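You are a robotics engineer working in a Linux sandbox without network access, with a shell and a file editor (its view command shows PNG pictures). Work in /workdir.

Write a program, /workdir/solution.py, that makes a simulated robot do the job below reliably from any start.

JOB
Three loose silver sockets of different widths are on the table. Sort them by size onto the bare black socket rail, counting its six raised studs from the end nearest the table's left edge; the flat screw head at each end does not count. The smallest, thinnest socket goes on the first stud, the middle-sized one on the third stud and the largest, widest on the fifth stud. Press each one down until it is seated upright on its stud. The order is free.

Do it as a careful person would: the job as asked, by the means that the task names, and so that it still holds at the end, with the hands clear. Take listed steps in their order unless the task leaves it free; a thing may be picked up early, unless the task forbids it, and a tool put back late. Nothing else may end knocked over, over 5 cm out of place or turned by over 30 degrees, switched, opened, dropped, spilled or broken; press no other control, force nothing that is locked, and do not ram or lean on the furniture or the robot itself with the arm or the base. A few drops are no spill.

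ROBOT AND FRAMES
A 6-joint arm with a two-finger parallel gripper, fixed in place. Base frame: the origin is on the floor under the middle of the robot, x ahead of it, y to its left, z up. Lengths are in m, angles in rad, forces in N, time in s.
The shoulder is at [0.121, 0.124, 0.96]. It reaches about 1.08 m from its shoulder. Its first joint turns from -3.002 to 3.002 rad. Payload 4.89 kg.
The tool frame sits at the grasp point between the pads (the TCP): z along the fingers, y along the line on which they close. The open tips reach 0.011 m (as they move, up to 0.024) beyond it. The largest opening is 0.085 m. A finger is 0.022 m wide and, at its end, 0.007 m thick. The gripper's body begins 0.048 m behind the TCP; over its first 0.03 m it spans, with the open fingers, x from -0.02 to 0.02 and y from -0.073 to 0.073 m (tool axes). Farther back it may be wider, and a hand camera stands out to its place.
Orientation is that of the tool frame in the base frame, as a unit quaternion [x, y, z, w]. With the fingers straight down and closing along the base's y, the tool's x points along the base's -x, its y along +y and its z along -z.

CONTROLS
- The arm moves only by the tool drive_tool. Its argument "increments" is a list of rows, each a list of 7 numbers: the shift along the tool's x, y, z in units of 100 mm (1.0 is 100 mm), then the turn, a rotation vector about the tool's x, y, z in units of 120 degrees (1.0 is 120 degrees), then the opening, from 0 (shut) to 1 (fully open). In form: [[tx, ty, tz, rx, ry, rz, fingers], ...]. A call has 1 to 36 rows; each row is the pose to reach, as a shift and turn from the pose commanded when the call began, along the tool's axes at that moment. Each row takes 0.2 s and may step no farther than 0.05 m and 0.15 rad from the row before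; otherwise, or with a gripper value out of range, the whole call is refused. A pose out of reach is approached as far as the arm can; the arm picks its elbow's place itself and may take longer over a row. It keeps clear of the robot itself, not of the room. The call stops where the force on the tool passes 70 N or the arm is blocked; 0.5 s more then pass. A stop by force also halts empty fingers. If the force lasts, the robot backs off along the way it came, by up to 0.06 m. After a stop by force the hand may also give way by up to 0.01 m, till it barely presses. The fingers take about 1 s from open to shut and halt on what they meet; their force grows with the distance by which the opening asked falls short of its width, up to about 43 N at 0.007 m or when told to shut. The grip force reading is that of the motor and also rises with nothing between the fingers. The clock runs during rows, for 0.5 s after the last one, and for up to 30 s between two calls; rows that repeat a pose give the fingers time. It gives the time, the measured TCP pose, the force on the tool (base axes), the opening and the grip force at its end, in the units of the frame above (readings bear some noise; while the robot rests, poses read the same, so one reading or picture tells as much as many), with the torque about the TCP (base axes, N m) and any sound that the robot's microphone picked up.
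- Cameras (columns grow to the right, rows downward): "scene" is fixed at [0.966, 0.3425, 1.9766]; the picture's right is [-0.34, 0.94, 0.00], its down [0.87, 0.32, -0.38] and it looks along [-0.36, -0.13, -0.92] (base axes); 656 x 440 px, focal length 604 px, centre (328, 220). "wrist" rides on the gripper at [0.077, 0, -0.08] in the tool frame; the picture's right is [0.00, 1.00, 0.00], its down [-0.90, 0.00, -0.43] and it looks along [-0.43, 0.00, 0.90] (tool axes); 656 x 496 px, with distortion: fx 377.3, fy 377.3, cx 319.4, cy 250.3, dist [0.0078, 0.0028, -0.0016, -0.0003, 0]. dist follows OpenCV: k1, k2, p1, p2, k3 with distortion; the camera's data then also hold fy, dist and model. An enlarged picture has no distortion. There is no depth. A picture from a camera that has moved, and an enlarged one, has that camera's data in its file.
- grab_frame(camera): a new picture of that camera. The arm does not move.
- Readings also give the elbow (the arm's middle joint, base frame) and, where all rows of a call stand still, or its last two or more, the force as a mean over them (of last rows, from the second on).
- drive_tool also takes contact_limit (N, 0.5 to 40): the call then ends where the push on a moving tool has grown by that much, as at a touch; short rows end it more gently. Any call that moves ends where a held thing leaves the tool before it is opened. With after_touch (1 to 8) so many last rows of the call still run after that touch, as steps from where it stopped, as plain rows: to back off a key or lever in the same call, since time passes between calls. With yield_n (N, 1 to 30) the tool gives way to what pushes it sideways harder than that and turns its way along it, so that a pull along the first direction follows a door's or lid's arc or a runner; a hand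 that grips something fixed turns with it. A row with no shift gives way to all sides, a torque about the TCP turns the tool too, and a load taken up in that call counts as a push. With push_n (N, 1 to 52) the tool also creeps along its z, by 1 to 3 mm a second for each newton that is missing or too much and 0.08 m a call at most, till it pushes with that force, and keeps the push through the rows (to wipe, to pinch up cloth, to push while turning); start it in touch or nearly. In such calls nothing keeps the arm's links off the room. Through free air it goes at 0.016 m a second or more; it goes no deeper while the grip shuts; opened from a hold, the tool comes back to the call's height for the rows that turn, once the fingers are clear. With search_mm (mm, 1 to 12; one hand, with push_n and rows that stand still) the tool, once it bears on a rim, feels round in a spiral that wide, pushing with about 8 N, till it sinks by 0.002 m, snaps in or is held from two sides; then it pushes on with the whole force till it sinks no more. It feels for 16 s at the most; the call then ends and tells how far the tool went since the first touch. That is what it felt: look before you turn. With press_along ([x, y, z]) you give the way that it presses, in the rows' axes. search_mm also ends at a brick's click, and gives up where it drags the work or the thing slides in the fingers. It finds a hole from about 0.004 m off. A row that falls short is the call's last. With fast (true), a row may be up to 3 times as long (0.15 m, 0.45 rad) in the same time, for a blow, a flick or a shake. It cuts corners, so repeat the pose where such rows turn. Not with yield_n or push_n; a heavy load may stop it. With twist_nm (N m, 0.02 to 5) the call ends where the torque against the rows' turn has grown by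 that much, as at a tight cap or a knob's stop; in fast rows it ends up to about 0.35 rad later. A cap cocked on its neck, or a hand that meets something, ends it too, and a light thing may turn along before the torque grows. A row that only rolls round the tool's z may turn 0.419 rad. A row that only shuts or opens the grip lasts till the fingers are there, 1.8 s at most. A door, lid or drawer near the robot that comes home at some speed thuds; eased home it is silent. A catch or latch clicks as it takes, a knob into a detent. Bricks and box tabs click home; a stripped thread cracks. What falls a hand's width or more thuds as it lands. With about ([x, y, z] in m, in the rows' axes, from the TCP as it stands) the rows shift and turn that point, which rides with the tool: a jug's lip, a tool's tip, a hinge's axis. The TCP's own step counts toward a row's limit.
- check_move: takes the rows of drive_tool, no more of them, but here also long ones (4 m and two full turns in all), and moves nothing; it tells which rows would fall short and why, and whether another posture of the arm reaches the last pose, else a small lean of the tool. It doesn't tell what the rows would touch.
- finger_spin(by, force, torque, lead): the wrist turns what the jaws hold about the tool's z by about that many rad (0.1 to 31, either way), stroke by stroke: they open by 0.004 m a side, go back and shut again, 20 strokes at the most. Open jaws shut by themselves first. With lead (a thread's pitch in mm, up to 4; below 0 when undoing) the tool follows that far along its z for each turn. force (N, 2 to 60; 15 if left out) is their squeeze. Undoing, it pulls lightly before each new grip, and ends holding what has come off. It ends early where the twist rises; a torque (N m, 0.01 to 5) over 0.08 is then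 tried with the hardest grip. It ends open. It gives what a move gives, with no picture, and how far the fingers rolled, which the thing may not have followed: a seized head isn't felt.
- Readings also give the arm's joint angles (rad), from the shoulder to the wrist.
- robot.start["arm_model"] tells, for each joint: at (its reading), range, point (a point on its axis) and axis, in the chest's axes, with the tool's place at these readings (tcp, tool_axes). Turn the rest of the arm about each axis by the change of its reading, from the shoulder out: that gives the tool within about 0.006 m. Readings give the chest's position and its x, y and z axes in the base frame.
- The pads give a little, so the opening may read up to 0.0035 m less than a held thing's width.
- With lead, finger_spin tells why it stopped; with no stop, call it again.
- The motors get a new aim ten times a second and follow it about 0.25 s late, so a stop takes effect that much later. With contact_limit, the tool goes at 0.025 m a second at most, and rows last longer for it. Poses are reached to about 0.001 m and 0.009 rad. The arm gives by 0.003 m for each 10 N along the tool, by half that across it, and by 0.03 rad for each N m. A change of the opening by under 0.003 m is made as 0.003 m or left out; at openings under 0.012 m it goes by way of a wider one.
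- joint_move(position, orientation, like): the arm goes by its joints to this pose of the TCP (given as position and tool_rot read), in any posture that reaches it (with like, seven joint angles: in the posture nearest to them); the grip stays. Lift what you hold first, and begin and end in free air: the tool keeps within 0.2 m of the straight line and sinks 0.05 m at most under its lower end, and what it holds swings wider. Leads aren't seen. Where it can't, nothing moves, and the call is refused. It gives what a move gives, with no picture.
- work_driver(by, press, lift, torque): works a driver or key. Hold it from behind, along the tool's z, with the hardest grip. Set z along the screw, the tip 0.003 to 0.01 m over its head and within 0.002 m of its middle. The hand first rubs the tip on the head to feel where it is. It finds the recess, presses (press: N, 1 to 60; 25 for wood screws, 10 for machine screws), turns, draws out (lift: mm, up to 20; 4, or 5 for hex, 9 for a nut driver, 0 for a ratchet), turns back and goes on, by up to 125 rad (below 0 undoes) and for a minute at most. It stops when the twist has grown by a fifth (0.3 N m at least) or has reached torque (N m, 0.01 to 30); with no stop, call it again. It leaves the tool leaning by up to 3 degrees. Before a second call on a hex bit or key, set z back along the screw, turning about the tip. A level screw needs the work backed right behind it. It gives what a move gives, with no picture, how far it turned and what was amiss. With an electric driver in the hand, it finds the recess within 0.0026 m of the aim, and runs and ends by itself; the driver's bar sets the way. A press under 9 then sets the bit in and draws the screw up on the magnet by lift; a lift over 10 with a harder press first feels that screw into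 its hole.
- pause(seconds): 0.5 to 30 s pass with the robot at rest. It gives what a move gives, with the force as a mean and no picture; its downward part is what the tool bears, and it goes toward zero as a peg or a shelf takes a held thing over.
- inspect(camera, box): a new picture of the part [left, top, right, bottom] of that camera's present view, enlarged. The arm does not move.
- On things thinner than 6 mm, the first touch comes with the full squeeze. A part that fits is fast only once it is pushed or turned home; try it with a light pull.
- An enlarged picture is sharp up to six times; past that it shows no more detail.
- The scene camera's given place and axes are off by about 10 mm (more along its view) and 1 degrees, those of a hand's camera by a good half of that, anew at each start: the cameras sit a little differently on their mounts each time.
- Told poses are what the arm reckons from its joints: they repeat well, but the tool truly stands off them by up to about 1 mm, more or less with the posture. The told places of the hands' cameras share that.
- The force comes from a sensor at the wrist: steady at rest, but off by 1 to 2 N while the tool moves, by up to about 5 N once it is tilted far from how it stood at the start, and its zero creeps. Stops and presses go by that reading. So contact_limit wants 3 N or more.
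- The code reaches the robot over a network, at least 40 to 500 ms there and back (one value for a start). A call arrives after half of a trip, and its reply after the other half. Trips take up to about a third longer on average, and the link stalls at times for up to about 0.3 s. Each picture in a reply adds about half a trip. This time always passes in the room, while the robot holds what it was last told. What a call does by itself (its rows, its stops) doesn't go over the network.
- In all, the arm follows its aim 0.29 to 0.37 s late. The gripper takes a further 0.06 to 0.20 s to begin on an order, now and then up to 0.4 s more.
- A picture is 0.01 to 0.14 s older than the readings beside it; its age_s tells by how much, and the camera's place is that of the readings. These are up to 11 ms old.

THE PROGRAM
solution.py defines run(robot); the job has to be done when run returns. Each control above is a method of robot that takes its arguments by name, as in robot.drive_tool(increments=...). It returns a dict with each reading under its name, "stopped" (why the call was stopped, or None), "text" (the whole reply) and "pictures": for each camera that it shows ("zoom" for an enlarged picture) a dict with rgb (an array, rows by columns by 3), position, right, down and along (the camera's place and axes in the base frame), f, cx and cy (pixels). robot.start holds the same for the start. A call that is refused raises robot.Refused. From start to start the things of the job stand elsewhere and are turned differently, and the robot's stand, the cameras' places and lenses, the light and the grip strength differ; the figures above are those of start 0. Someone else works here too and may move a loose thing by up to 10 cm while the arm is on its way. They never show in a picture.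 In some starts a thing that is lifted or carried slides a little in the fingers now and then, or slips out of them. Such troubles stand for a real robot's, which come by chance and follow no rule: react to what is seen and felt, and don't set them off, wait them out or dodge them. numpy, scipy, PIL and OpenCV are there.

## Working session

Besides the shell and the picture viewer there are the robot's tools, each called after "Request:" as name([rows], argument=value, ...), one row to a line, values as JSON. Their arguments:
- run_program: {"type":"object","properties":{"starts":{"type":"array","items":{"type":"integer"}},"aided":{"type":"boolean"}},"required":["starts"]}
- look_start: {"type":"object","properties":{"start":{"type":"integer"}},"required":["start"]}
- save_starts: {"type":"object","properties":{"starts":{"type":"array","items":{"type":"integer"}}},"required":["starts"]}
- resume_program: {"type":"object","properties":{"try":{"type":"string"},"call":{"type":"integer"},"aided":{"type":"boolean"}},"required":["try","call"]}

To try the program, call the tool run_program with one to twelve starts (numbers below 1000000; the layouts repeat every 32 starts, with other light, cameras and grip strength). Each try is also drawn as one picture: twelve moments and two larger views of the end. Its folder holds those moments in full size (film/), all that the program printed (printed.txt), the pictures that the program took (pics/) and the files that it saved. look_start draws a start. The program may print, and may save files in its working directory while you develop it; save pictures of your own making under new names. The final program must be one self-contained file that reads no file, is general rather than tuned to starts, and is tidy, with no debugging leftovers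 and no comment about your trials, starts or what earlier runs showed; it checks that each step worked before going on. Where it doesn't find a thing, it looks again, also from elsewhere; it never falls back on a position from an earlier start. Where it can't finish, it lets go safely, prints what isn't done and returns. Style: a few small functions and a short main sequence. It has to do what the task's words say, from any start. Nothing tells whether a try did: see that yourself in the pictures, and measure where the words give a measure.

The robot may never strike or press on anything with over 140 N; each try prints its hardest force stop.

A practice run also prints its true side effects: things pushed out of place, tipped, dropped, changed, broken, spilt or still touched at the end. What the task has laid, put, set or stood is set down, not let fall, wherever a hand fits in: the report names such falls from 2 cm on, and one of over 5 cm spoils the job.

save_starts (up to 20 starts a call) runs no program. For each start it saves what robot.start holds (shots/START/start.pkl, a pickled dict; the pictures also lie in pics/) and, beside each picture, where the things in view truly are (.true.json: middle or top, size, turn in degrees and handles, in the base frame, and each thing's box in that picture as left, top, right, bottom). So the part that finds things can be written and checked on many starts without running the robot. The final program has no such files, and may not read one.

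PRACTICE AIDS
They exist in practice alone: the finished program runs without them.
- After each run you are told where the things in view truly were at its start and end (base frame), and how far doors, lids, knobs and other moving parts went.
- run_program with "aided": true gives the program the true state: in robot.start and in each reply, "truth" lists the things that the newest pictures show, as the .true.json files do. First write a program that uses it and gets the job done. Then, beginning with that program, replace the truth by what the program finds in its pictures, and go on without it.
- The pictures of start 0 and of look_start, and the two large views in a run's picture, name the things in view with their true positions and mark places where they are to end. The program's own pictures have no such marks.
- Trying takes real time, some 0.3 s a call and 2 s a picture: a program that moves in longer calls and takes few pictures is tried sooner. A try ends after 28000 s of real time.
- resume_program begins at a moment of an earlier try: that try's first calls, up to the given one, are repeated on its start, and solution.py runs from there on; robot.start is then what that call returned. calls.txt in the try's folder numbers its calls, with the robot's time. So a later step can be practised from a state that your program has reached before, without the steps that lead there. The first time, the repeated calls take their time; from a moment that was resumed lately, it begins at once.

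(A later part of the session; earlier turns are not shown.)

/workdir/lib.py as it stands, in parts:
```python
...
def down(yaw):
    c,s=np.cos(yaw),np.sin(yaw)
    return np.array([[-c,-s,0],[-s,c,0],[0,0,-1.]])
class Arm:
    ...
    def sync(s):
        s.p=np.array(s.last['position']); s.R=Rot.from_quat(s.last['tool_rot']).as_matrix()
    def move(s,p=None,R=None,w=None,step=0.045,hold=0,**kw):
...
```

```bash
cd /workdir; cat lib.py > solution.py; cat >> solution.py <<'E'
def short(r):
    return ' | '.join(l for l in r['text'].split('\n') if not l.startswith(('chest','elbow','joint','width','finger'))).replace('the commanded pose now lies on the row\'s line, as far along as the tool got','')
def run(robot):
    th=robot.start['truth']
    socks=[t for t in th if t['name']=='socket']; studs=[t for t in th if t['name']=='socket stud']
    a=Arm(robot)
    u=np.array(studs[2]['centre'])-studs[0]['centre']; yaw=np.arctan2(u[1],u[0])+np.pi/2
    R=down(yaw)
    r=a.move([*studs[1]['centre'][:2],0.98]-0.15*np.array([np.cos(yaw),np.sin(yaw),0]),R)
    def tr(k):
        x=[x for x in robot.grab_frame(camera='wrist')['truth'] if x['name']=='socket' and x['size'][0]==socks[k]['size'][0]]
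        print('   ',[(y['centre'],y['yaw'],y['tilt'],y['foot_top_z']) for y in x])
    for k,(t,st) in enumerate(zip(socks,studs)):
        c=np.array(t['centre']); s=np.array(st['centre'])
        gy=yaw+(np.radians(t['yaw'])-yaw+np.pi/4)%(np.pi/2)-np.pi/4
        a.move([c[0],c[1],0.80],down(gy),w=0.04)
        a.move([c[0],c[1],0.7545],step=0.02)
        r=a.move(w=0,hold=2); print(k,'grip',r['position'],r['finger_force'])
        r=a.move([c[0],c[1],0.79])
        a.move([s[0],s[1],0.79],R)
        da=[0,40,0][k]
        a.move([s[0],s[1],0.776],down(yaw+np.radians(da)))
        r=a.move(a.p-[0,0,0.013],step=0.002,contact_limit=4); print(k,da,r['position'],r['wrist_force'],r['moment'])
        tr(k)
        for f in (10,16,22,28,34,40,46,52):
            r=a.move(hold=6,push_n=f); print('press',f,short(r))
            if 'heard' in r['text']: print(r.keys()); break
        tr(k)
        a.sync()
        r=a.move(w=0.035,hold=2); print('open',short(r))
        a.sync()
        a.move(a.p+[0,0,0.04])
        tr(k)
E
```

```text
(no output)
```

Request:
run_program(starts=[4,0], aided=true)

```text
start 4: the program ran to its end; ended at 97 s after 54 calls; force stops 1, the hardest at 105 N; side effects: none; picture: runs/007_start4/film.png
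truly, at the start (base frame, m): socket middle [0.159, 0.482, 0.732], turned 113.0 degrees; socket stud middle [0.182, 0.762, 0.728], turned 0.0 degrees; socket middle [0.055, 0.623, 0.732], turned 106.0 degrees; socket stud middle [0.248, 0.762, 0.728], turned 0.0 degrees; socket middle [0.245, 0.532, 0.732], turned -49.0 degrees; socket stud middle [0.314, 0.762, 0.728], turned 0.0 degrees; spanner middle [0.02, 0.725, 0.723], turned 3.0 degrees; air valve lever middle [0.203, 0.88, 0.927], turned to 0.0 degrees (shut 0.0, open 90.0); spanner middle [0.03, 0.78, 0.724], turned 8.0 degrees; bolt middle [0.278, 0.815, 0.729], turned 10.0 degrees; bolt middle [0.353, 0.815, 0.729], turned 35.0 degrees; nut middle [0.438, 0.745, 0.724], turned 0.0 degrees; nut middle [0.466, 0.751, 0.724], turned 25.0 degrees; nut middle [0.494, 0.757, 0.724], turned 50.0 degrees
truly, at the end (base frame, m): socket middle [0.182, 0.762, 0.742], turned 90.0 degrees; socket stud middle [0.182, 0.762, 0.728], turned 0.0 degrees; socket middle [0.248, 0.762, 0.743], turned 132.0 degrees; socket stud middle [0.248, 0.762, 0.728], turned 0.0 degrees; socket middle [0.314, 0.762, 0.742], turned -88.0 degrees; socket stud middle [0.314, 0.762, 0.728], turned 0.0 degrees; bolt middle [0.353, 0.815, 0.729], turned 35.0 degrees; bolt middle [0.278, 0.815, 0.729], turned 10.0 degrees; nut middle [0.438, 0.745, 0.724], turned 0.0 degrees; air line plug middle [0.405, 0.866, 0.726], turned 0.0 degrees; nut middle [0.466, 0.751, 0.724], turned 25.0 degrees; nut middle [0.494, 0.757, 0.724], turned 50.0 degrees; hex key middle [0.47, 0.88, 0.722], turned -50.0 degrees; air valve lever middle [0.203, 0.88, 0.927], turned to 0.0 degrees (shut 0.0, open 90.0); washer middle [0.55, 0.75, 0.721], turned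 0.0 degrees; washer middle [0.58, 0.758, 0.721], turned 0.0 degrees
truly, parts that move: air valve lever turns from 0 (shut) to 90 (open) degrees: 0 at the start, 0 to 0 on the way, 0 at the end; drain cock turns from 0 (shut) to 90 (open) degrees: 0 at the start, 0 to 0 on the way, 0 at the end
 0.18, 0.04]
press 52 time_s: 65.8 | position: [0.2465, 0.7636, 0.7507] | tool_rot: [0.906, -0.424, 0.001, 0.0] | wrist_force: [-1.4, -5.0, 3.0] | mean force: [-7.31, -13.37, 49.46] | moment: [0.03, -0.03, 0.03] | stops so far: 1, the hardest at 105 N | stopped in row 6: the force on the tool passed its limit at 105 N (the readings are from after the stop); the commanded pose is now the measured one
    [([0.248, 0.762, 0.743], 131.0, 1, [0.73, 0.756])]
open time_s: 68.7 | position: [0.2464, 0.7636, 0.7507] | tool_rot: [0.906, -0.423, 0.001, 0.0] | wrist_force: [-0.1, -0.5, 1.2] | mean force: [-0.28, -0.79, 1.24] | moment: [0.06, -0.02, 0.0] | stops so far: 1, the hardest at 105 N
    [([0.248, 0.762, 0.743], 132.0, 0, [0.73, 0.755])]
2 grip [0.245, 0.5329, 0.7517] 44.5
2 0 [0.3143, 0.7629, 0.7626] [-0.2, -0.8, 2.2] [0.13, -0.01, 0.01]
    [([0.314, 0.762, 0.743], -89.0, 0, [0.73, 0.756])]
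press 10 time_s: 85.4 | position: [0.3143, 0.7631, 0.7624] | tool_rot: [0.708, -0.707, -0.004, -0.001] | wrist_force: [-1.0, -2.7, 9.5] | mean force: [-1.01, -2.38, 8.51] | moment: [0.11, 0.05, 0.01] | stops so far: 1, the hardest at 105 N
press 16 time_s: 87.7 | position: [0.3145, 0.763, 0.7623] | tool_rot: [0.708, -0.707, -0.004, -0.002] | wrist_force: [-2.5, -2.5, 15.2] | mean force: [-2.22, -3.47, 14.75] | moment: [0.06, 0.04, 0.01] | stops so far: 1, the hardest at 105 N
press 22 time_s: 90.0 | position: [0.3145, 0.7632, 0.7621] | tool_rot: [0.708, -0.707, -0.004, -0.002] | wrist_force: [-3.9, -4.9, 22.5] | mean force: [-3.19, -5.34, 21.05] | moment: [0.03, 0.05, 0.01] | stops so far: 1, the hardest at 105 N
press 28 time_s: 92.3 | position: [0.314, 0.7641, 0.7557] | tool_rot: [0.707, -0.707, -0.004, -0.003] | wrist_force: [-2.9, -3.7, 21.6] | mean force: [-3.21, -4.4, 23.18] | moment: [0.01, 0.12, 0.0] | heard: snap | stops so far: 1, the hardest at 105 N
dict_keys(['stopped', 'text', 'time_s', 'position', 'tool_rot', 'wrist_force', 'mean force', 'moment', 'width', 'finger_force', 'joint angles', 'elbow', "joints allow a turn about the tool's z of", 'chest position', 'chest axes', 'heard', 'stops so far', 'truth', 'pictures'])
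    [([0.314, 0.762, 0.742], -88.0, 2, [0.729, 0.755])]
open time_s: 95.5 | position: [0.314, 0.7639, 0.7557] | tool_rot: [0.707, -0.707, -0.004, -0.004] | wrist_force: [0.5, -0.2, 0.8] | mean force: [0.39, -0.6, 0.68] | moment: [0.04, 0.06, 0.02] | stops so far: 1, the hardest at 105 N
    [([0.314, 0.762, 0.742], -88.0, 0, [0.729, 0.754])]

start 0: the program ran to its end; ended at 83 s after 52 calls; force stops 0; side effects: none; picture: runs/007_start0/film.png
truly, at the start (base frame, m): socket middle [0.41, 0.359, 0.732], turned 159.0 degrees; socket stud middle [0.703, 0.446, 0.728], turned -45.0 degrees; socket middle [0.394, 0.459, 0.732], turned -93.0 degrees; socket stud middle [0.749, 0.399, 0.728], turned -45.0 degrees; socket middle [0.616, 0.406, 0.732], turned 178.0 degrees; socket stud middle [0.796, 0.352, 0.728], turned -45.0 degrees
truly, at the end (base frame, m): socket middle [0.703, 0.446, 0.742], turned 134.0 degrees; socket stud middle [0.703, 0.446, 0.728], turned -45.0 degrees; socket middle [0.749, 0.399, 0.742], turned -110.0 degrees; socket stud middle [0.749, 0.399, 0.728], turned -45.0 degrees; socket middle [0.796, 0.353, 0.743], turned 135.0 degrees; socket stud middle [0.796, 0.352, 0.728], turned -45.0 degrees; bolt middle [0.827, 0.396, 0.729], turned -10.0 degrees; nut middle [0.838, 0.287, 0.724], turned -45.0 degrees; bolt middle [0.774, 0.449, 0.729], turned -35.0 degrees; nut middle [0.862, 0.271, 0.724], turned -20.0 degrees; nut middle [0.886, 0.256, 0.724], turned 5.0 degrees; air valve lever middle [0.801, 0.515, 0.927], turned to 0.0 degrees (shut 0.0, open 90.0); washer middle [0.955, 0.177, 0.721], turned -45.0 degrees; washer middle [0.981, 0.162, 0.721], turned -45.0 degrees; spanner middle [0.608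, 0.566, 0.724], turned -37.0 degrees; spanner middle [0.562, 0.534, 0.723], turned -42.0 degrees
truly, parts that move: air valve lever turns from 0 (shut) to 90 (open) degrees: 0 at the start, 0 to 0 on the way, 0 at the end; pressure knob turns from 0 (shut) to 270 (open) degrees: 135 at the start, 135 to 135 on the way, 135 at the end; compressor switch turns from 0 (shut) to 90 (open) degrees: 0 at the start, 0 to 0 on the way, 0 at the end; drain cock turns from 0 (shut) to 90 (open) degrees: 0 at the start, 0 to 0 on the way, 0 at the end; safety valve ring slides from 0 (shut) to 8 (open) mm: -0 at the start, -0 to -0 on the way, -0 at the end
int angles', 'elbow', "joints allow a turn about the tool's z of", 'chest position', 'chest axes', 'heard', 'truth', 'pictures'])
    [([0.749, 0.399, 0.742], -110.0, 0, [0.729, 0.754])]
open time_s: 50.8 | position: [0.7496, 0.3985, 0.7525] | tool_rot: [-0.674, 0.738, 0.003, 0.001] | wrist_force: [-0.1, -0.1, 0.2] | mean force: [-0.08, -0.04, 0.14] | moment: [0.02, -0.01, 0.02]
    [([0.749, 0.399, 0.742], -110.0, 0, [0.729, 0.754])]
2 grip [0.6165, 0.4071, 0.7438] 43.5
2 0 [0.7972, 0.3531, 0.7544] [0.7, -0.6, 0.7] [0.04, -0.03, 0.01]
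    [([0.796, 0.353, 0.743], 135.0, 1, [0.73, 0.756])]
press 10 time_s: 64.8 | position: [0.7974, 0.3532, 0.7543] | tool_rot: [-0.383, 0.924, 0.0, 0.003] | wrist_force: [0.2, -0.3, 9.1] | mean force: [-0.36, -0.68, 8.54] | moment: [0.01, 0.0, -0.01]
press 16 time_s: 66.9 | position: [0.7977, 0.353, 0.7543] | tool_rot: [-0.383, 0.924, 0.0, 0.003] | wrist_force: [-1.4, -1.3, 14.7] | mean force: [-1.43, -1.06, 14.74] | moment: [0.03, 0.08, 0.0]
press 22 time_s: 69.0 | position: [0.798, 0.3529, 0.7542] | tool_rot: [-0.379, 0.925, -0.001, 0.002] | wrist_force: [-4.1, -1.7, 22.0] | mean force: [-3.62, -1.78, 20.6] | moment: [-0.02, 0.12, -0.03]
press 28 time_s: 71.2 | position: [0.7982, 0.3533, 0.7498] | tool_rot: [-0.379, 0.925, -0.001, 0.003] | wrist_force: [-4.4, -0.2, 26.9] | mean force: [-4.28, -1.12, 24.47] | moment: [-0.13, -0.01, 0.02]
press 34 time_s: 73.3 | position: [0.7983, 0.3532, 0.7498] | tool_rot: [-0.379, 0.925, 0.0, 0.003] | wrist_force: [-6.8, -1.1, 34.8] | mean force: [-6.32, -0.92, 32.91] | moment: [-0.15, 0.14, 0.04]
press 40 time_s: 75.5 | position: [0.7983, 0.3532, 0.7497] | tool_rot: [-0.379, 0.925, 0.0, 0.002] | wrist_force: [-8.2, -1.5, 40.6] | mean force: [-7.96, -1.51, 39.15] | moment: [-0.19, 0.23, 0.05]
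press 46 time_s: 77.6 | position: [0.7983, 0.3532, 0.7497] | tool_rot: [-0.379, 0.926, 0.001, 0.002] | wrist_force: [-9.4, -2.1, 44.4] | mean force: [-9.46, -2.1, 44.62] | moment: [-0.17, 0.29, 0.04]
press 52 time_s: 79.8 | position: [0.7984, 0.3532, 0.7497] | tool_rot: [-0.379, 0.926, 0.001, 0.002] | wrist_force: [-11.8, -2.8, 52.5] | mean force: [-11.27, -2.73, 50.98] | moment: [-0.21, 0.37, 0.03]
    [([0.797, 0.353, 0.743], 134.0, 1, [0.73, 0.755])]
open time_s: 82.4 | position: [0.7983, 0.3533, 0.7501] | tool_rot: [-0.379, 0.926, 0.001, -0.001] | wrist_force: [-1.3, 0.5, -0.4] | mean force: [-1.42, 0.39, -0.02] | moment: [-0.06, -0.18, 0.04]
    [([0.796, 0.353, 0.743], 135.0, 0, [0.73, 0.755])]
```

```bash
cd /workdir; cat runs/00[78]_start*/printed.txt | sed 's/time_s: //; s/wrist_force//; s/position: //; s/tool_rot: //'
```

```text
0 grip [0.4108, 0.3586, 0.7543] 42.3
0 0 [0.7036, 0.4454, 0.7644] [-1.0, -0.2, 0.5] [0.02, -0.03, 0.0]
    [([0.703, 0.446, 0.743], 134.0, 0, [0.73, 0.756])]
press 10 18.9 | [0.704, 0.4456, 0.7643] | [-0.379, 0.926, -0.002, 0.0] | : [-6.3, -2.7, 10.3] | mean force: [-5.45, -2.41, 9.11] | moment: [-0.09, 0.14, 0.0]
press 16 21.1 | [0.704, 0.4457, 0.7642] | [-0.379, 0.926, -0.002, 0.0] | : [-7.6, -3.8, 16.3] | mean force: [-7.1, -3.32, 15.19] | moment: [-0.09, 0.18, 0.01]
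press 22 23.2 | [0.7039, 0.4456, 0.7641] | [-0.379, 0.926, -0.001, 0.002] | : [-7.2, -3.3, 21.6] | mean force: [-7.14, -3.44, 20.67] | moment: [-0.11, 0.13, 0.0]
press 28 25.3 | [0.7031, 0.4451, 0.7635] | [-0.379, 0.926, -0.001, 0.0] | : [-12.1, -5.5, 28.2] | mean force: [-11.01, -5.13, 26.68] | moment: [-0.11, 0.17, 0.0] | heard: snap
dict_keys(['stopped', 'text', 'time_s', 'position', 'tool_rot', '', 'mean force', 'moment', 'width', 'finger_force', 'joint angles', 'elbow', "joints allow a turn about the tool's z of", 'chest position', 'chest axes', 'heard', 'truth', 'pictures'])
    [([0.703, 0.446, 0.742], 134.0, 0, [0.729, 0.754])]
open 28.0 | [0.7031, 0.4451, 0.7635] | [-0.379, 0.926, -0.002, 0.001] | : [-0.8, -0.3, -0.5] | mean force: [-0.94, 0.04, -0.16] | moment: [0.06, -0.12, 0.0]
    [([0.703, 0.446, 0.742], 134.0, 0, [0.729, 0.754])]
1 grip [0.3954, 0.4588, 0.744] 43.1
1 40 [0.7502, 0.3988, 0.754] [-1.0, -0.7, 1.1] [-0.05, -0.1, 0.01]
    [([0.75, 0.399, 0.743], -110.0, 0, [0.73, 0.756])]
press 10 43.8 | [0.7503, 0.399, 0.7538] | [-0.674, 0.738, 0.002, 0.0] | : [-3.4, -3.7, 10.4] | mean force: [-3.46, -2.94, 8.76] | moment: [-0.07, -0.02, 0.0]
press 16 45.9 | [0.7505, 0.399, 0.7537] | [-0.674, 0.738, 0.002, 0.001] | : [-5.1, -4.3, 16.0] | mean force: [-4.84, -4.03, 15.07] | moment: [-0.12, -0.03, 0.0]
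press 22 48.1 | [0.7496, 0.3985, 0.7526] | [-0.674, 0.738, 0.003, 0.001] | : [-9.6, -7.0, 21.8] | mean force: [-8.51, -5.93, 20.36] | moment: [-0.06, 0.09, 0.03] | heard: snap
dict_keys(['stopped', 'text', 'time_s', 'position', 'tool_rot', '', 'mean force', 'moment', 'width', 'finger_force', 'joint angles', 'elbow', "joints allow a turn about the tool's z of", 'chest position', 'chest axes', 'heard', 'truth', 'pictures'])
    [([0.749, 0.399, 0.742], -110.0, 0, [0.729, 0.754])]
open 50.8 | [0.7496, 0.3985, 0.7525] | [-0.674, 0.738, 0.003, 0.001] | : [-0.1, -0.1, 0.2] | mean force: [-0.08, -0.04, 0.14] | moment: [0.02, -0.01, 0.02]
    [([0.749, 0.399, 0.742], -110.0, 0, [0.729, 0.754])]
2 grip [0.6165, 0.4071, 0.7438] 43.5
2 0 [0.7972, 0.3531, 0.7544] [0.7, -0.6, 0.7] [0.04, -0.03, 0.01]
    [([0.796, 0.353, 0.743], 135.0, 1, [0.73, 0.756])]
press 10 64.8 | [0.7974, 0.3532, 0.7543] | [-0.383, 0.924, 0.0, 0.003] | : [0.2, -0.3, 9.1] | mean force: [-0.36, -0.68, 8.54] | moment: [0.01, 0.0, -0.01]
press 16 66.9 | [0.7977, 0.353, 0.7543] | [-0.383, 0.924, 0.0, 0.003] | : [-1.4, -1.3, 14.7] | mean force: [-1.43, -1.06, 14.74] | moment: [0.03, 0.08, 0.0]
press 22 69.0 | [0.798, 0.3529, 0.7542] | [-0.379, 0.925, -0.001, 0.002] | : [-4.1, -1.7, 22.0] | mean force: [-3.62, -1.78, 20.6] | moment: [-0.02, 0.12, -0.03]
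press 28 71.2 | [0.7982, 0.3533, 0.7498] | [-0.379, 0.925, -0.001, 0.003] | : [-4.4, -0.2, 26.9] | mean force: [-4.28, -1.12, 24.47] | moment: [-0.13, -0.01, 0.02]
press 34 73.3 | [0.7983, 0.3532, 0.7498] | [-0.379, 0.925, 0.0, 0.003] | : [-6.8, -1.1, 34.8] | mean force: [-6.32, -0.92, 32.91] | moment: [-0.15, 0.14, 0.04]
press 40 75.5 | [0.7983, 0.3532, 0.7497] | [-0.379, 0.925, 0.0, 0.002] | : [-8.2, -1.5, 40.6] | mean force: [-7.96, -1.51, 39.15] | moment: [-0.19, 0.23, 0.05]
press 46 77.6 | [0.7983, 0.3532, 0.7497] | [-0.379, 0.926, 0.001, 0.002] | : [-9.4, -2.1, 44.4] | mean force: [-9.46, -2.1, 44.62] | moment: [-0.17, 0.29, 0.04]
press 52 79.8 | [0.7984, 0.3532, 0.7497] | [-0.379, 0.926, 0.001, 0.002] | : [-11.8, -2.8, 52.5] | mean force: [-11.27, -2.73, 50.98] | moment: [-0.21, 0.37, 0.03]
    [([0.797, 0.353, 0.743], 134.0, 1, [0.73, 0.755])]
open 82.4 | [0.7983, 0.3533, 0.7501] | [-0.379, 0.926, 0.001, -0.001] | : [-1.3, 0.5, -0.4] | mean force: [-1.42, 0.39, -0.02] | moment: [-0.06, -0.18, 0.04]
    [([0.796, 0.353, 0.743], 135.0, 0, [0.73, 0.755])]
0 grip [0.1587, 0.4817, 0.7546] 43.3
0 0 [0.1819, 0.762, 0.7652] [0.2, -1.5, 1.6] [0.15, 0.02, -0.01]
    [([0.182, 0.762, 0.743], 90.0, 0, [0.73, 0.756])]
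press 10 19.0 | [0.1819, 0.762, 0.7651] | [-0.707, 0.707, 0.001, -0.001] | : [-0.3, -3.3, 9.4] | mean force: [-0.31, -3.11, 8.75] | moment: [0.05, 0.07, 0.0]
press 16 21.3 | [0.182, 0.7621, 0.7651] | [-0.707, 0.707, 0.001, -0.001] | : [-0.8, -5.3, 15.4] | mean force: [-0.81, -4.96, 15.08] | moment: [0.02, 0.09, -0.01]
press 22 23.6 | [0.182, 0.7622, 0.765] | [-0.707, 0.707, 0.001, -0.001] | : [-1.5, -6.9, 21.7] | mean force: [-1.37, -6.74, 21.05] | moment: [-0.05, 0.1, -0.01]
press 28 25.8 | [0.182, 0.7623, 0.7649] | [-0.707, 0.707, 0.001, -0.001] | : [-2.0, -8.8, 27.5] | mean force: [-1.88, -8.39, 26.8] | moment: [-0.06, 0.1, -0.01]
press 34 28.1 | [0.182, 0.7616, 0.7641] | [0.708, -0.707, -0.001, 0.0] | : [-2.6, -11.5, 33.7] | mean force: [-2.88, -11.75, 32.66] | moment: [-0.04, 0.11, 0.0] | heard: snap
dict_keys(['stopped', 'text', 'time_s', 'position', 'tool_rot', '', 'mean force', 'moment', 'width', 'finger_force', 'joint angles', 'elbow', "joints allow a turn about the tool's z of", 'chest position', 'chest axes', 'heard', 'truth', 'pictures'])
    [([0.182, 0.762, 0.742], 90.0, 0, [0.729, 0.754])]
open 31.4 | [0.182, 0.7617, 0.7642] | [-0.707, 0.707, 0.001, -0.001] | : [-0.2, -1.1, 1.2] | mean force: [0.01, -1.08, 1.5] | moment: [0.16, -0.05, 0.02]
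    [([0.182, 0.762, 0.742], 90.0, 0, [0.729, 0.754])]
1 grip [0.0551, 0.6244, 0.7445] 44.3
1 40 [0.2475, 0.7628, 0.7549] [-0.3, -0.2, 1.5] [0.09, 0.02, 0.01]
    [([0.248, 0.762, 0.743], 130.0, 0, [0.73, 0.756])]
press 10 50.0 | [0.2476, 0.7629, 0.7548] | [0.906, -0.424, -0.001, -0.002] | : [-2.1, -0.5, 8.8] | mean force: [-1.96, -0.32, 8.25] | moment: [0.1, 0.03, 0.02]
press 16 52.3 | [0.2476, 0.7632, 0.7547] | [0.906, -0.424, 0.0, -0.003] | : [-3.0, -2.1, 15.0] | mean force: [-2.97, -2.11, 14.75] | moment: [0.02, 0.03, 0.0]
press 22 54.6 | [0.2476, 0.7633, 0.7547] | [0.906, -0.424, 0.0, -0.003] | : [-3.9, -4.7, 22.3] | mean force: [-3.78, -4.28, 21.11] | moment: [-0.04, 0.04, 0.0]
press 28 56.9 | [0.2472, 0.7637, 0.7526] | [0.906, -0.424, 0.0, -0.003] | : [-5.0, -7.2, 27.6] | mean force: [-4.75, -6.34, 25.71] | moment: [-0.02, 0.03, 0.01]
press 34 59.2 | [0.2472, 0.7637, 0.7525] | [0.906, -0.424, 0.0, -0.003] | : [-5.3, -9.0, 33.5] | mean force: [-5.62, -8.78, 33.04] | moment: [-0.08, 0.11, 0.01]
press 40 61.5 | [0.2471, 0.7637, 0.7524] | [0.906, -0.424, -0.001, -0.002] | : [-6.2, -10.5, 39.1] | mean force: [-6.24, -10.48, 38.85] | moment: [-0.18, 0.13, 0.02]
press 46 63.9 | [0.247, 0.7637, 0.7521] | [0.906, -0.424, -0.001, -0.002] | : [-6.8, -12.2, 45.2] | mean force: [-6.77, -12.04, 44.7] | moment: [-0.24, 0.18, 0.04]
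press 52 65.8 | [0.2465, 0.7636, 0.7507] | [0.906, -0.424, 0.001, 0.0] | : [-1.4, -5.0, 3.0] | mean force: [-7.31, -13.37, 49.46] | moment: [0.03, -0.03, 0.03] | stops so far: 1, the hardest at 105 N | stopped in row 6: the force on the tool passed its limit at 105 N (the readings are from after the stop); the commanded pose is now the measured one
    [([0.248, 0.762, 0.743], 131.0, 1, [0.73, 0.756])]
open 68.7 | [0.2464, 0.7636, 0.7507] | [0.906, -0.423, 0.001, 0.0] | : [-0.1, -0.5, 1.2] | mean force: [-0.28, -0.79, 1.24] | moment: [0.06, -0.02, 0.0] | stops so far: 1, the hardest at 105 N
    [([0.248, 0.762, 0.743], 132.0, 0, [0.73, 0.755])]
2 grip [0.245, 0.5329, 0.7517] 44.5
2 0 [0.3143, 0.7629, 0.7626] [-0.2, -0.8, 2.2] [0.13, -0.01, 0.01]
    [([0.314, 0.762, 0.743], -89.0, 0, [0.73, 0.756])]
press 10 85.4 | [0.3143, 0.7631, 0.7624] | [0.708, -0.707, -0.004, -0.001] | : [-1.0, -2.7, 9.5] | mean force: [-1.01, -2.38, 8.51] | moment: [0.11, 0.05, 0.01] | stops so far: 1, the hardest at 105 N
press 16 87.7 | [0.3145, 0.763, 0.7623] | [0.708, -0.707, -0.004, -0.002] | : [-2.5, -2.5, 15.2] | mean force: [-2.22, -3.47, 14.75] | moment: [0.06, 0.04, 0.01] | stops so far: 1, the hardest at 105 N
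press 22 90.0 | [0.3145, 0.7632, 0.7621] | [0.708, -0.707, -0.004, -0.002] | : [-3.9, -4.9, 22.5] | mean force: [-3.19, -5.34, 21.05] | moment: [0.03, 0.05, 0.01] | stops so far: 1, the hardest at 105 N
press 28 92.3 | [0.314, 0.7641, 0.7557] | [0.707, -0.707, -0.004, -0.003] | : [-2.9, -3.7, 21.6] | mean force: [-3.21, -4.4, 23.18] | moment: [0.01, 0.12, 0.0] | heard: snap | stops so far: 1, the hardest at 105 N
dict_keys(['stopped', 'text', 'time_s', 'position', 'tool_rot', '', 'mean force', 'moment', 'width', 'finger_force', 'joint angles', 'elbow', "joints allow a turn about the tool's z of", 'chest position', 'chest axes', 'heard', 'stops so far', 'truth', 'pictures'])
    [([0.314, 0.762, 0.742], -88.0, 2, [0.729, 0.755])]
open 95.5 | [0.314, 0.7639, 0.7557] | [0.707, -0.707, -0.004, -0.004] | : [0.5, -0.2, 0.8] | mean force: [0.39, -0.6, 0.68] | moment: [0.04, 0.06, 0.02] | stops so far: 1, the hardest at 105 N
    [([0.314, 0.762, 0.742], -88.0, 0, [0.729, 0.754])]
```

```bash
cd /workdir; cat > lib.py <<'E'
import numpy as np, cv2, pickle
from scipy.spatial.transform import Rotation as Rot
UP=np.array([0,0,1.])
def down(yaw,lean=0):
    return (Rot.from_euler('z',yaw)*Rot.from_euler('y',np.pi-lean)).as_matrix()
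def unit(a): return np.array([np.cos(a),np.sin(a),0])
class Arm:
    def __init__(s,robot):
        s.r=robot; s.last=robot.start; s.w=s.last['width']; s.log=[]
        c=robot.start['pictures']['wrist']
        s.cR=s.R.T@np.array([c['right'],c['down'],c['along']]).T; s.cp=s.R.T@(c['position']-s.p); s.c=c
    @property
    def p(s): return np.array(s.last['position'])
    @property
    def R(s): return Rot.from_quat(s.last['tool_rot']).as_matrix()
    def move(s,p=None,R=None,w=None,step=0.045,hold=0,**kw):
        p=s.p if p is None else np.array(p,float); R=s.R if R is None else R
        if w is not None: s.w=w
        d=s.R.T@(p-s.p); rv=Rot.from_matrix(s.R.T@R).as_rotvec()
        n=int(max(1,np.ceil(np.linalg.norm(d)/step),np.ceil(np.linalg.norm(rv)/0.14)))
        rows=[[*(d*k/n/0.1),*(rv*k/n/np.radians(120)),min(1,s.w/0.085)] for k in range(1,n+1)]
        rows+=[rows[-1]]*hold
        s.last=s.r.drive_tool(increments=[[float(x) for x in r] for r in rows],**kw)
        return s.last
    def exact(s,p,R):
        for i in range(4):
            s.move(p,R,hold=1)
            if np.linalg.norm(s.p-p)<0.0004: break
        return i
    def look(s,tag,P=None,half=55,**info):
        if P is None: box=[0,0,656,496]
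        else:
            q=s.cR.T@(s.R.T@(P-s.p)-s.cp); u=s.c['cx']+s.c['f']*q[0]/q[2]; v=s.c['cy']+s.c['f']*q[1]/q[2]
            box=[int(max(0,u-half)),int(max(0,v-half)),int(min(656,u+half)),int(min(496,v+half))]
        r=s.r.inspect(camera='wrist',box=box)
        s.log.append(dict(tag=tag,pic=r['pictures']['zoom'],truth=r.get('truth'),p=s.p,R=s.R,box=box,**info))
        return r
def short(r):
    return ' '.join(str(r.get(k,'')) for k in ('time_s','position','wrist_force','width','heard','stopped'))[:200]
E
cat lib.py > solution.py; cat >> solution.py <<'E'
def run(robot):
    th=robot.start['truth']
    socks=[t for t in th if t['name']=='socket']; studs=[t for t in th if t['name']=='socket stud']
    a=Arm(robot)
    s0=np.array(studs[0]['centre']);u=np.array(studs[2]['centre'])-s0; u/=np.linalg.norm(u); yaw=np.arctan2(u[1],u[0])+np.pi/2
    v=unit(yaw); R=down(yaw); mid=s0+0.0825*u; mid[2]=0.7365
    def tr(k,r):
        x=[x for x in r['truth'] if x['name']=='socket' and x['size'][0]==socks[k]['size'][0]]
        print('   T',[(y['centre'],y['yaw'],y['tilt'],y['foot_top_z']) for y in x], 'tcp',a.p)
        return x[0] if x else None
    q=s0-0.04*u-0.25*v; q[2]=0.98
    a.move(q,R,hold=1); r=a.look('survey')
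    for k,t in enumerate(socks): a.look('far',np.array(t['centre'])+0.012*UP,k=k)
    for dy,lean,dist in [(0,0,0.27),(0.8,0,0.21),(-0.8,0,0.21),(0,0.35,0.2),(0,0,0.16)]:
        Rk=down(yaw+dy,lean)
        cam=mid-dist*(Rk@a.cR[:,2])
        a.move(cam-Rk@a.cp,Rk,hold=1); a.look('calib'); print('calib',a.p, (a.p-s0)@v)
    for k,(t,st) in enumerate(zip(socks,studs)):
        t=tr(k,r) or t
        c=np.array(t['centre']); s=np.array(st['centre']); top=c+0.0125*UP
        ty=yaw if (c-s0)@v<-0.1 else yaw-np.pi/2
        q=top+0.077*unit(ty)+0.06*UP
        a.move(q,down(ty),w=0.04,hold=1); r=a.look('top',top,k=k); t=tr(k,r) or t
        c=np.array(t['centre']);top=c+0.0125*UP
        gy=yaw+(np.radians(t['yaw'])-yaw+np.pi/4)%(np.pi/2)-np.pi/4
        a.move([c[0],c[1],0.785],down(gy),hold=1); r=a.look('hover',top,k=k); t=tr(k,r) or t
        c=np.array(t['centre'])
        a.exact([c[0],c[1],0.775],down(gy))
        r=a.move([c[0],c[1],0.7545],down(gy),step=0.005,contact_limit=6)
        r=a.move(w=0,hold=2); print(k,'grip',short(r))
        tr(k,a.look('grip',a.p-0.018*UP,75,k=k))
        r=a.move([c[0],c[1],0.786],step=0.015); print(k,'lift',short(r))
        tr(k,a.look('lift',a.p-0.018*UP,75,k=k))
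        r=a.move([s[0],s[1],0.786],R,step=0.025); print(k,'carry',short(r))
        n=a.exact([s[0],s[1],0.776],R)
        r=a.look('over',a.p-0.018*UP,75,k=k); tr(k,r)
        if r['width']<0.008:
            a.move(a.p+0.06*UP,w=0.085); r=a.look('lost'); tr(k,r); continue
        r=a.move(a.p-[0,0,0.013],step=0.002,contact_limit=5); print(k,'touch',n,short(r))
        r=a.move(w=0.032,hold=2)
        a.move([s[0],s[1],0.79],R)
        tr(k,a.look('placed',s+0.02*UP,k=k))
        a.move(w=0,hold=1)
        a.exact([s[0],s[1],0.784],R)
        r=a.move(a.p-[0,0,0.012],step=0.002,contact_limit=5); print(k,'top',short(r))
        for f in (15,25,35,45):
            r=a.move(hold=6,push_n=f); print('  press',f,short(r))
            if 'heard' in r or r['stopped']: break
        r=a.move(a.p+0.045*UP,step=0.01,w=0); print('  up',short(r))
        a.move([s[0],s[1],0.805],R,w=0.04)
        r=a.look('seated',s+0.02*UP,k=k);tr(k,r)
    pickle.dump(a.log,open('log.pkl','wb'))
E
```

```text
(no output)
```

Request:
run_program(starts=[0,1,2,3], aided=true)

```text
start 0: the program crashed; ended at 36 s after 33 calls; force stops 0; side effects: none; picture: runs/008_start0/film.png
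truly, at the start (base frame, m): socket middle [0.41, 0.359, 0.732], turned 159.0 degrees; socket stud middle [0.703, 0.446, 0.728], turned -45.0 degrees; socket middle [0.394, 0.459, 0.732], turned -93.0 degrees; socket stud middle [0.749, 0.399, 0.728], turned -45.0 degrees; socket middle [0.616, 0.406, 0.732], turned 178.0 degrees; socket stud middle [0.796, 0.352, 0.728], turned -45.0 degrees
truly, at the end (base frame, m): socket middle [0.703, 0.446, 0.753], turned 135.0 degrees; socket stud middle [0.703, 0.446, 0.728], turned -45.0 degrees; socket middle [0.394, 0.459, 0.732], turned -93.0 degrees; socket stud middle [0.749, 0.399, 0.728], turned -45.0 degrees; socket middle [0.616, 0.406, 0.732], turned 178.0 degrees; socket stud middle [0.796, 0.352, 0.728], turned -45.0 degrees; bolt middle [0.774, 0.449, 0.729], turned -35.0 degrees; bolt middle [0.827, 0.396, 0.729], turned -10.0 degrees; spanner middle [0.608, 0.566, 0.724], turned -37.0 degrees; spanner middle [0.562, 0.534, 0.723], turned -42.0 degrees; air valve lever middle [0.801, 0.515, 0.927], turned to 0.0 degrees (shut 0.0, open 90.0); drain cock middle [0.672, 0.644, 0.741], turned to 0.0 degrees (shut 0.0, open 90.0); nut middle [0.838, 0.287, 0.724], turned -45.0 degrees; nut middle [0.862, 0.271, 0.724], turned -20.0 degrees; pressure knob middle [0.775, 0.606, 0.962], turned to 135.0 degrees (shut 0.0, open 270.0); nut middle [0.886, 0.256, 0.724], turned 5.0 degrees
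truly, parts that move: air valve lever turns from 0 (shut) to 90 (open) degrees: 0 at the start, 0 to 0 on the way, 0 at the end; pressure knob turns from 0 (shut) to 270 (open) degrees: 135 at the start, 135 to 135 on the way, 135 at the end; compressor switch turns from 0 (shut) to 90 (open) degrees: 0 at the start, 0 to 0 on the way, 0 at the end; safety valve ring slides from 0 (shut) to 8 (open) mm: -0 at the start, -0 to -0 on the way, -0 at the end; drain cock turns from 0 (shut) to 90 (open) degrees: 0 at the start, 0 to 0 on the way, 0 at the end
calib [0.733  0.3593 0.9011] -0.039651107543487635
calib [0.7607 0.3737 0.8468] -0.009832046864886843
calib [0.7471 0.3878 0.847 ] -0.00958323958709688
calib [0.7301 0.357  0.8286] -0.04333027899165892
calib [0.7655 0.3936 0.8011] 0.007576143796049243
   T [([0.41, 0.359, 0.732], 159.0, 0, [0.72, 0.745])] tcp [0.7655 0.3936 0.8011]
   T [([0.41, 0.359, 0.732], 159.0, 0, [0.72, 0.745])] tcp [0.4647 0.4133 0.8032]
   T [([0.41, 0.359, 0.732], 159.0, 0, [0.72, 0.745])] tcp [0.4099 0.3587 0.7853]
0 grip 27.8 [0.4102, 0.3595, 0.755] [-0.1, 0.1, -0.2] 0.0125  None
   T [([0.41, 0.359, 0.733], 158.0, 0, [0.72, 0.745])] tcp [0.4102 0.3595 0.755 ]
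0 lift 29.2 [0.41, 0.359, 0.7859] [-0.8, 0.1, -0.4] 0.0125  None
   T [([0.41, 0.359, 0.763], 158.0, 0, [0.751, 0.776])] tcp [0.41   0.359  0.7859]
0 carry 32.6 [0.7029, 0.4455, 0.7846] [-0.1, -0.2, -0.6] 0.0125  None
   T [([0.703, 0.446, 0.753], 135.0, 0, [0.74, 0.765])] tcp [0.7032 0.4457 0.776 ]
Traceback (most recent call last):
  File "solution.py", line 76, in run
    if r['width']<0.008:
       ~^^^^^^^^^
KeyError: 'width'

start 1: the program crashed; ended at 32 s after 28 calls; force stops 0; side effects: none; picture: runs/008_start1/film.png
truly, at the start (base frame, m): socket middle [0.089, 0.654, 0.732], turned 8.0 degrees; socket stud middle [0.232, 0.812, 0.728], turned 0.0 degrees; socket middle [0.01, 0.729, 0.732], turned 135.0 degrees; socket stud middle [0.298, 0.812, 0.728], turned 0.0 degrees; socket middle [0.244, 0.764, 0.732], turned 151.0 degrees; socket stud middle [0.364, 0.812, 0.728], turned 0.0 degrees
truly, at the end (base frame, m): socket middle [0.232, 0.812, 0.751], turned 0.0 degrees; socket stud middle [0.232, 0.812, 0.728], turned 0.0 degrees; socket middle [0.01, 0.729, 0.732], turned 135.0 degrees; socket stud middle [0.298, 0.812, 0.728], turned 0.0 degrees; socket middle [0.244, 0.764, 0.732], turned 151.0 degrees; socket stud middle [0.364, 0.812, 0.728], turned 0.0 degrees; bolt middle [0.28, 0.887, 0.729], turned 10.0 degrees; bolt middle [0.355, 0.887, 0.729], turned 35.0 degrees; spanner middle [0.08, 0.83, 0.724], turned 8.0 degrees; spanner middle [0.07, 0.775, 0.723], turned 3.0 degrees; air valve lever middle [0.253, 0.93, 0.927], turned to 0.0 degrees (shut 0.0, open 90.0); drain cock middle [0.07, 0.931, 0.741], turned to 0.0 degrees (shut 0.0, open 90.0); nut middle [0.44, 0.817, 0.724], turned 0.0 degrees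; nut middle [0.468, 0.823, 0.724], turned 25.0 degrees; air line plug middle [0.455, 0.916, 0.726], turned 0.0 degrees; pressure knob middle [0.17, 0.977, 0.962], turned to 135.0 degrees (shut 0.0, open 270.0)
truly, parts that move: air valve lever turns from 0 (shut) to 90 (open) degrees: 0 at the start, 0 to 0 on the way, 0 at the end; pressure knob turns from 0 (shut) to 270 (open) degrees: 135 at the start, 135 to 135 on the way, 135 at the end; compressor switch turns from 0 (shut) to 90 (open) degrees: 0 at the start, 0 to 0 on the way, 0 at the end; safety valve ring slides from 0 (shut) to 8 (open) mm: -0 at the start, -0 to -0 on the way, -0 at the end; drain cock turns from 0 (shut) to 90 (open) degrees: 0 at the start, 0 to 0 on the way, 0 at the end
calib [0.3132 0.7715 0.8993] -0.040500000000000085
calib [0.3248 0.8018 0.8464] -0.010200000000000093
calib [0.3039 0.8018 0.8464] -0.010200000000000093
calib [0.3137 0.7682 0.8277] -0.043800000000000054
calib [0.3147 0.8185 0.8019] 0.0064999999999999555
   T [([0.089, 0.654, 0.732], 8.0, 0, [0.72, 0.745])] tcp [0.3147 0.8185 0.8019]
   T [([0.089, 0.654, 0.732], 8.0, 0, [0.72, 0.745])] tcp [0.0888 0.7306 0.8033]
   T [([0.089, 0.654, 0.732], 8.0, 0, [0.72, 0.745])] tcp [0.0892 0.6542 0.7856]
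0 grip 25.9 [0.0888, 0.6538, 0.7546] [0.4, -0.2, 1.4] 0.0124  None
   T [([0.088, 0.654, 0.733], 8.0, 0, [0.72, 0.745])] tcp [0.0888 0.6538 0.7546]
0 lift 27.5 [0.0889, 0.6541, 0.7856] [0.3, -0.3, 0.4] 0.0124  None
   T [([0.088, 0.654, 0.764], 8.0, 0, [0.751, 0.776])] tcp [0.0889 0.6541 0.7856]
0 carry 30.2 [0.2329, 0.8118, 0.7852] [-0.2, -0.4, 0.4] 0.0124  None
   T [([0.232, 0.812, 0.751], 0.0, 0, [0.738, 0.764])] tcp [0.232  0.8121 0.7758]
Traceback (most recent call last):
  File "solution.py", line 76, in run
    if r['width']<0.008:
       ~^^^^^^^^^
KeyError: 'width'

start 2: the program crashed; ended at 44 s after 34 calls; force stops 0; side effects: none; picture: runs/008_start2/film.png
truly, at the start (base frame, m): socket middle [0.191, 0.505, 0.732], turned 85.0 degrees; socket stud middle [0.232, 0.762, 0.728], turned 0.0 degrees; socket middle [0.017, 0.613, 0.732], turned -108.0 degrees; socket stud middle [0.298, 0.762, 0.728], turned 0.0 degrees; socket middle [0.278, 0.631, 0.732], turned -150.0 degrees; socket stud middle [0.364, 0.762, 0.728], turned 0.0 degrees
truly, at the end (base frame, m): socket middle [0.232, 0.762, 0.754], turned 90.0 degrees; socket stud middle [0.232, 0.762, 0.728], turned 0.0 degrees; socket middle [0.017, 0.613, 0.732], turned -108.0 degrees; socket stud middle [0.298, 0.762, 0.728], turned 0.0 degrees; socket stud middle [0.364, 0.762, 0.728], turned 0.0 degrees; bolt middle [0.28, 0.804, 0.729], turned 10.0 degrees; bolt middle [0.355, 0.804, 0.729], turned 35.0 degrees; spanner middle [0.08, 0.78, 0.724], turned 8.0 degrees; spanner middle [0.07, 0.725, 0.723], turned 3.0 degrees; air valve lever middle [0.253, 0.88, 0.927], turned to 0.0 degrees (shut 0.0, open 90.0); drain cock middle [0.07, 0.881, 0.741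], turned to 0.0 degrees (shut 0.0, open 90.0); nut middle [0.44, 0.734, 0.724], turned 0.0 degrees; nut middle [0.468, 0.74, 0.724], turned 25.0 degrees; pressure knob middle [0.17, 0.927, 0.962], turned to 135.0 degrees (shut 0.0, open 270.0); nut middle [0.496, 0.746, 0.724], turned 50.0 degrees; compressor switch middle [0.012, 0.883, 0.908], turned to 0.0 degrees (shut 0.0, open 90.0)
truly, parts that move: air valve lever turns from 0 (shut) to 90 (open) degrees: 0 at the start, 0 to 0 on the way, 0 at the end; pressure knob turns from 0 (shut) to 270 (open) degrees: 135 at the start, 135 to 135 on the way, 135 at the end; compressor switch turns from 0 (shut) to 90 (open) degrees: 0 at the start, 0 to 0 on the way, 0 at the end; safety valve ring slides from 0 (shut) to 8 (open) mm: -0 at the start, -0 to -0 on the way, -0 at the end; drain cock turns from 0 (shut) to 90 (open) degrees: 0 at the start, 0 to 0 on the way, 0 at the end
calib [0.314  0.7208 0.9001] -0.04120000000000001
calib [0.3248 0.7523 0.8468] -0.009700000000000037
calib [0.3041 0.752  0.8467] -0.010000000000000004
calib [0.3142 0.7172 0.8275] -0.044800000000000055
calib [0.3147 0.769  0.8016] 0.007000000000000011
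   T [([0.191, 0.505, 0.732], 85.0, 0, [0.72, 0.745])] tcp [0.3147 0.769  0.8016]
   T [([0.191, 0.505, 0.732], 85.0, 0, [0.72, 0.745])] tcp [0.19   0.5819 0.8045]
   T [([0.191, 0.505, 0.732], 85.0, 0, [0.72, 0.745])] tcp [0.1908 0.5049 0.7849]
0 grip 33.1 [0.1902, 0.5048, 0.7553] [0.2, 0.8, 0.5] 0.0123  None
   T [([0.19, 0.505, 0.733], 85.0, 0, [0.72, 0.745])] tcp [0.1902 0.5048 0.7553]
0 lift 35.0 [0.1909, 0.505, 0.786] [0.2, 0.4, -0.2] 0.0123  None
   T [([0.191, 0.505, 0.763], 85.0, 0, [0.75, 0.776])] tcp [0.1909 0.505  0.786 ]
0 carry 38.6 [0.233, 0.7623, 0.7859] [-0.4, 0.2, -1.0] 0.0123  None
   T [([0.232, 0.762, 0.754], 90.0, 1, [0.741, 0.766])] tcp [0.2327 0.7618 0.7766]
Traceback (most recent call last):
  File "solution.py", line 76, in run
    if r['width']<0.008:
       ~^^^^^^^^^
KeyError: 'width'

start 3: the program crashed; ended at 37 s after 34 calls; force stops 0; side effects: none; picture: runs/008_start3/film.png
truly, at the start (base frame, m): socket middle [0.217, 0.492, 0.732], turned 98.0 degrees; socket stud middle [0.232, 0.762, 0.728], turned 0.0 degrees; socket middle [0.041, 0.575, 0.732], turned 126.0 degrees; socket stud middle [0.298, 0.762, 0.728], turned 0.0 degrees; socket middle [0.234, 0.622, 0.732], turned 118.0 degrees; socket stud middle [0.364, 0.762, 0.728], turned 0.0 degrees; spanner middle [0.07, 0.725, 0.723], turned 3.0 degrees; spanner middle [0.08, 0.78, 0.724], turned 8.0 degrees
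truly, at the end (base frame, m): socket middle [0.232, 0.763, 0.754], turned 77.0 degrees; socket stud middle [0.232, 0.762, 0.728], turned 0.0 degrees; socket middle [0.041, 0.575, 0.732], turned 126.0 degrees; socket stud middle [0.298, 0.762, 0.728], turned 0.0 degrees; socket stud middle [0.364, 0.762, 0.728], turned 0.0 degrees; bolt middle [0.33, 0.815, 0.729], turned 10.0 degrees; spanner middle [0.08, 0.78, 0.724], turned 8.0 degrees; spanner middle [0.07, 0.725, 0.723], turned 3.0 degrees; bolt middle [0.405, 0.815, 0.729], turned 35.0 degrees; air valve lever middle [0.253, 0.88, 0.927], turned to 0.0 degrees (shut 0.0, open 90.0); drain cock middle [0.07, 0.881, 0.741], turned to 0.0 degrees (shut 0.0, open 90.0); air line plug middle [0.455, 0.866, 0.726], turned 0.0 degrees; nut middle [0.49, 0.745, 0.724], turned 0.0 degrees; nut middle [0.518, 0.751, 0.724], turned 25.0 degrees; hex key middle [0.52, 0.88, 0.722], turned -50.0 degrees; nut middle [0.546, 0.757, 0.724], turned 50.0 degrees
truly, parts that move: air valve lever turns from 0 (shut) to 90 (open) degrees: 0 at the start, 0 to 0 on the way, 0 at the end; drain cock turns from 0 (shut) to 90 (open) degrees: 0 at the start, 0 to 0 on the way, 0 at the end
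calib [0.3137 0.7211 0.9015] -0.04090000000000004
calib [0.325  0.7529 0.8465] -0.009099999999999992
calib [0.3032 0.752  0.8473] -0.010000000000000004
calib [0.3146 0.7181 0.8282] -0.04390000000000004
calib [0.314  0.7692 0.8009] 0.007199999999999989
   T [([0.217, 0.492, 0.732], 98.0, 0, [0.72, 0.745])] tcp [0.314  0.7692 0.8009]
   T [([0.217, 0.492, 0.732], 98.0, 0, [0.72, 0.745])] tcp [0.2175 0.5686 0.8042]
   T [([0.217, 0.492, 0.732], 98.0, 0, [0.72, 0.745])] tcp [0.218  0.492  0.7851]
0 grip 28.0 [0.2168, 0.4915, 0.7541] [0.3, -0.4, 0.7] 0.0124  None
   T [([0.217, 0.492, 0.733], 98.0, 0, [0.72, 0.745])] tcp [0.2168 0.4915 0.7541]
0 lift 29.5 [0.2177, 0.4918, 0.7864] [0.2, 0.2, 0.0] 0.0124  None
   T [([0.218, 0.492, 0.765], 85.0, 0, [0.752, 0.777])] tcp [0.2177 0.4918 0.7864]
0 carry 32.5 [0.2322, 0.7621, 0.7859] [0.0, 0.3, -0.5] 0.0124  None
   T [([0.232, 0.763, 0.754], 77.0, 0, [0.742, 0.767])] tcp [0.2324 0.762  0.7758]
Traceback (most recent call last):
  File "solution.py", line 76, in run
    if r['width']<0.008:
       ~^^^^^^^^^
KeyError: 'width'
```

```bash
cd /workdir; sed -i "s/if r\['width'\]<0.008/if a.last['width']<0.008/; s/; print('calib',a.p, (a.p-s0)@v)//" solution.py; sed -i "s/    pickle.dump(a.log,open('log.pkl','wb'))/    pickle.dump(a.log,open('log.pkl','wb'))\n    for i in range(30): print(' '*60)/" solution.py; cp solution.py collect.py
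```

```text
(no output)
```

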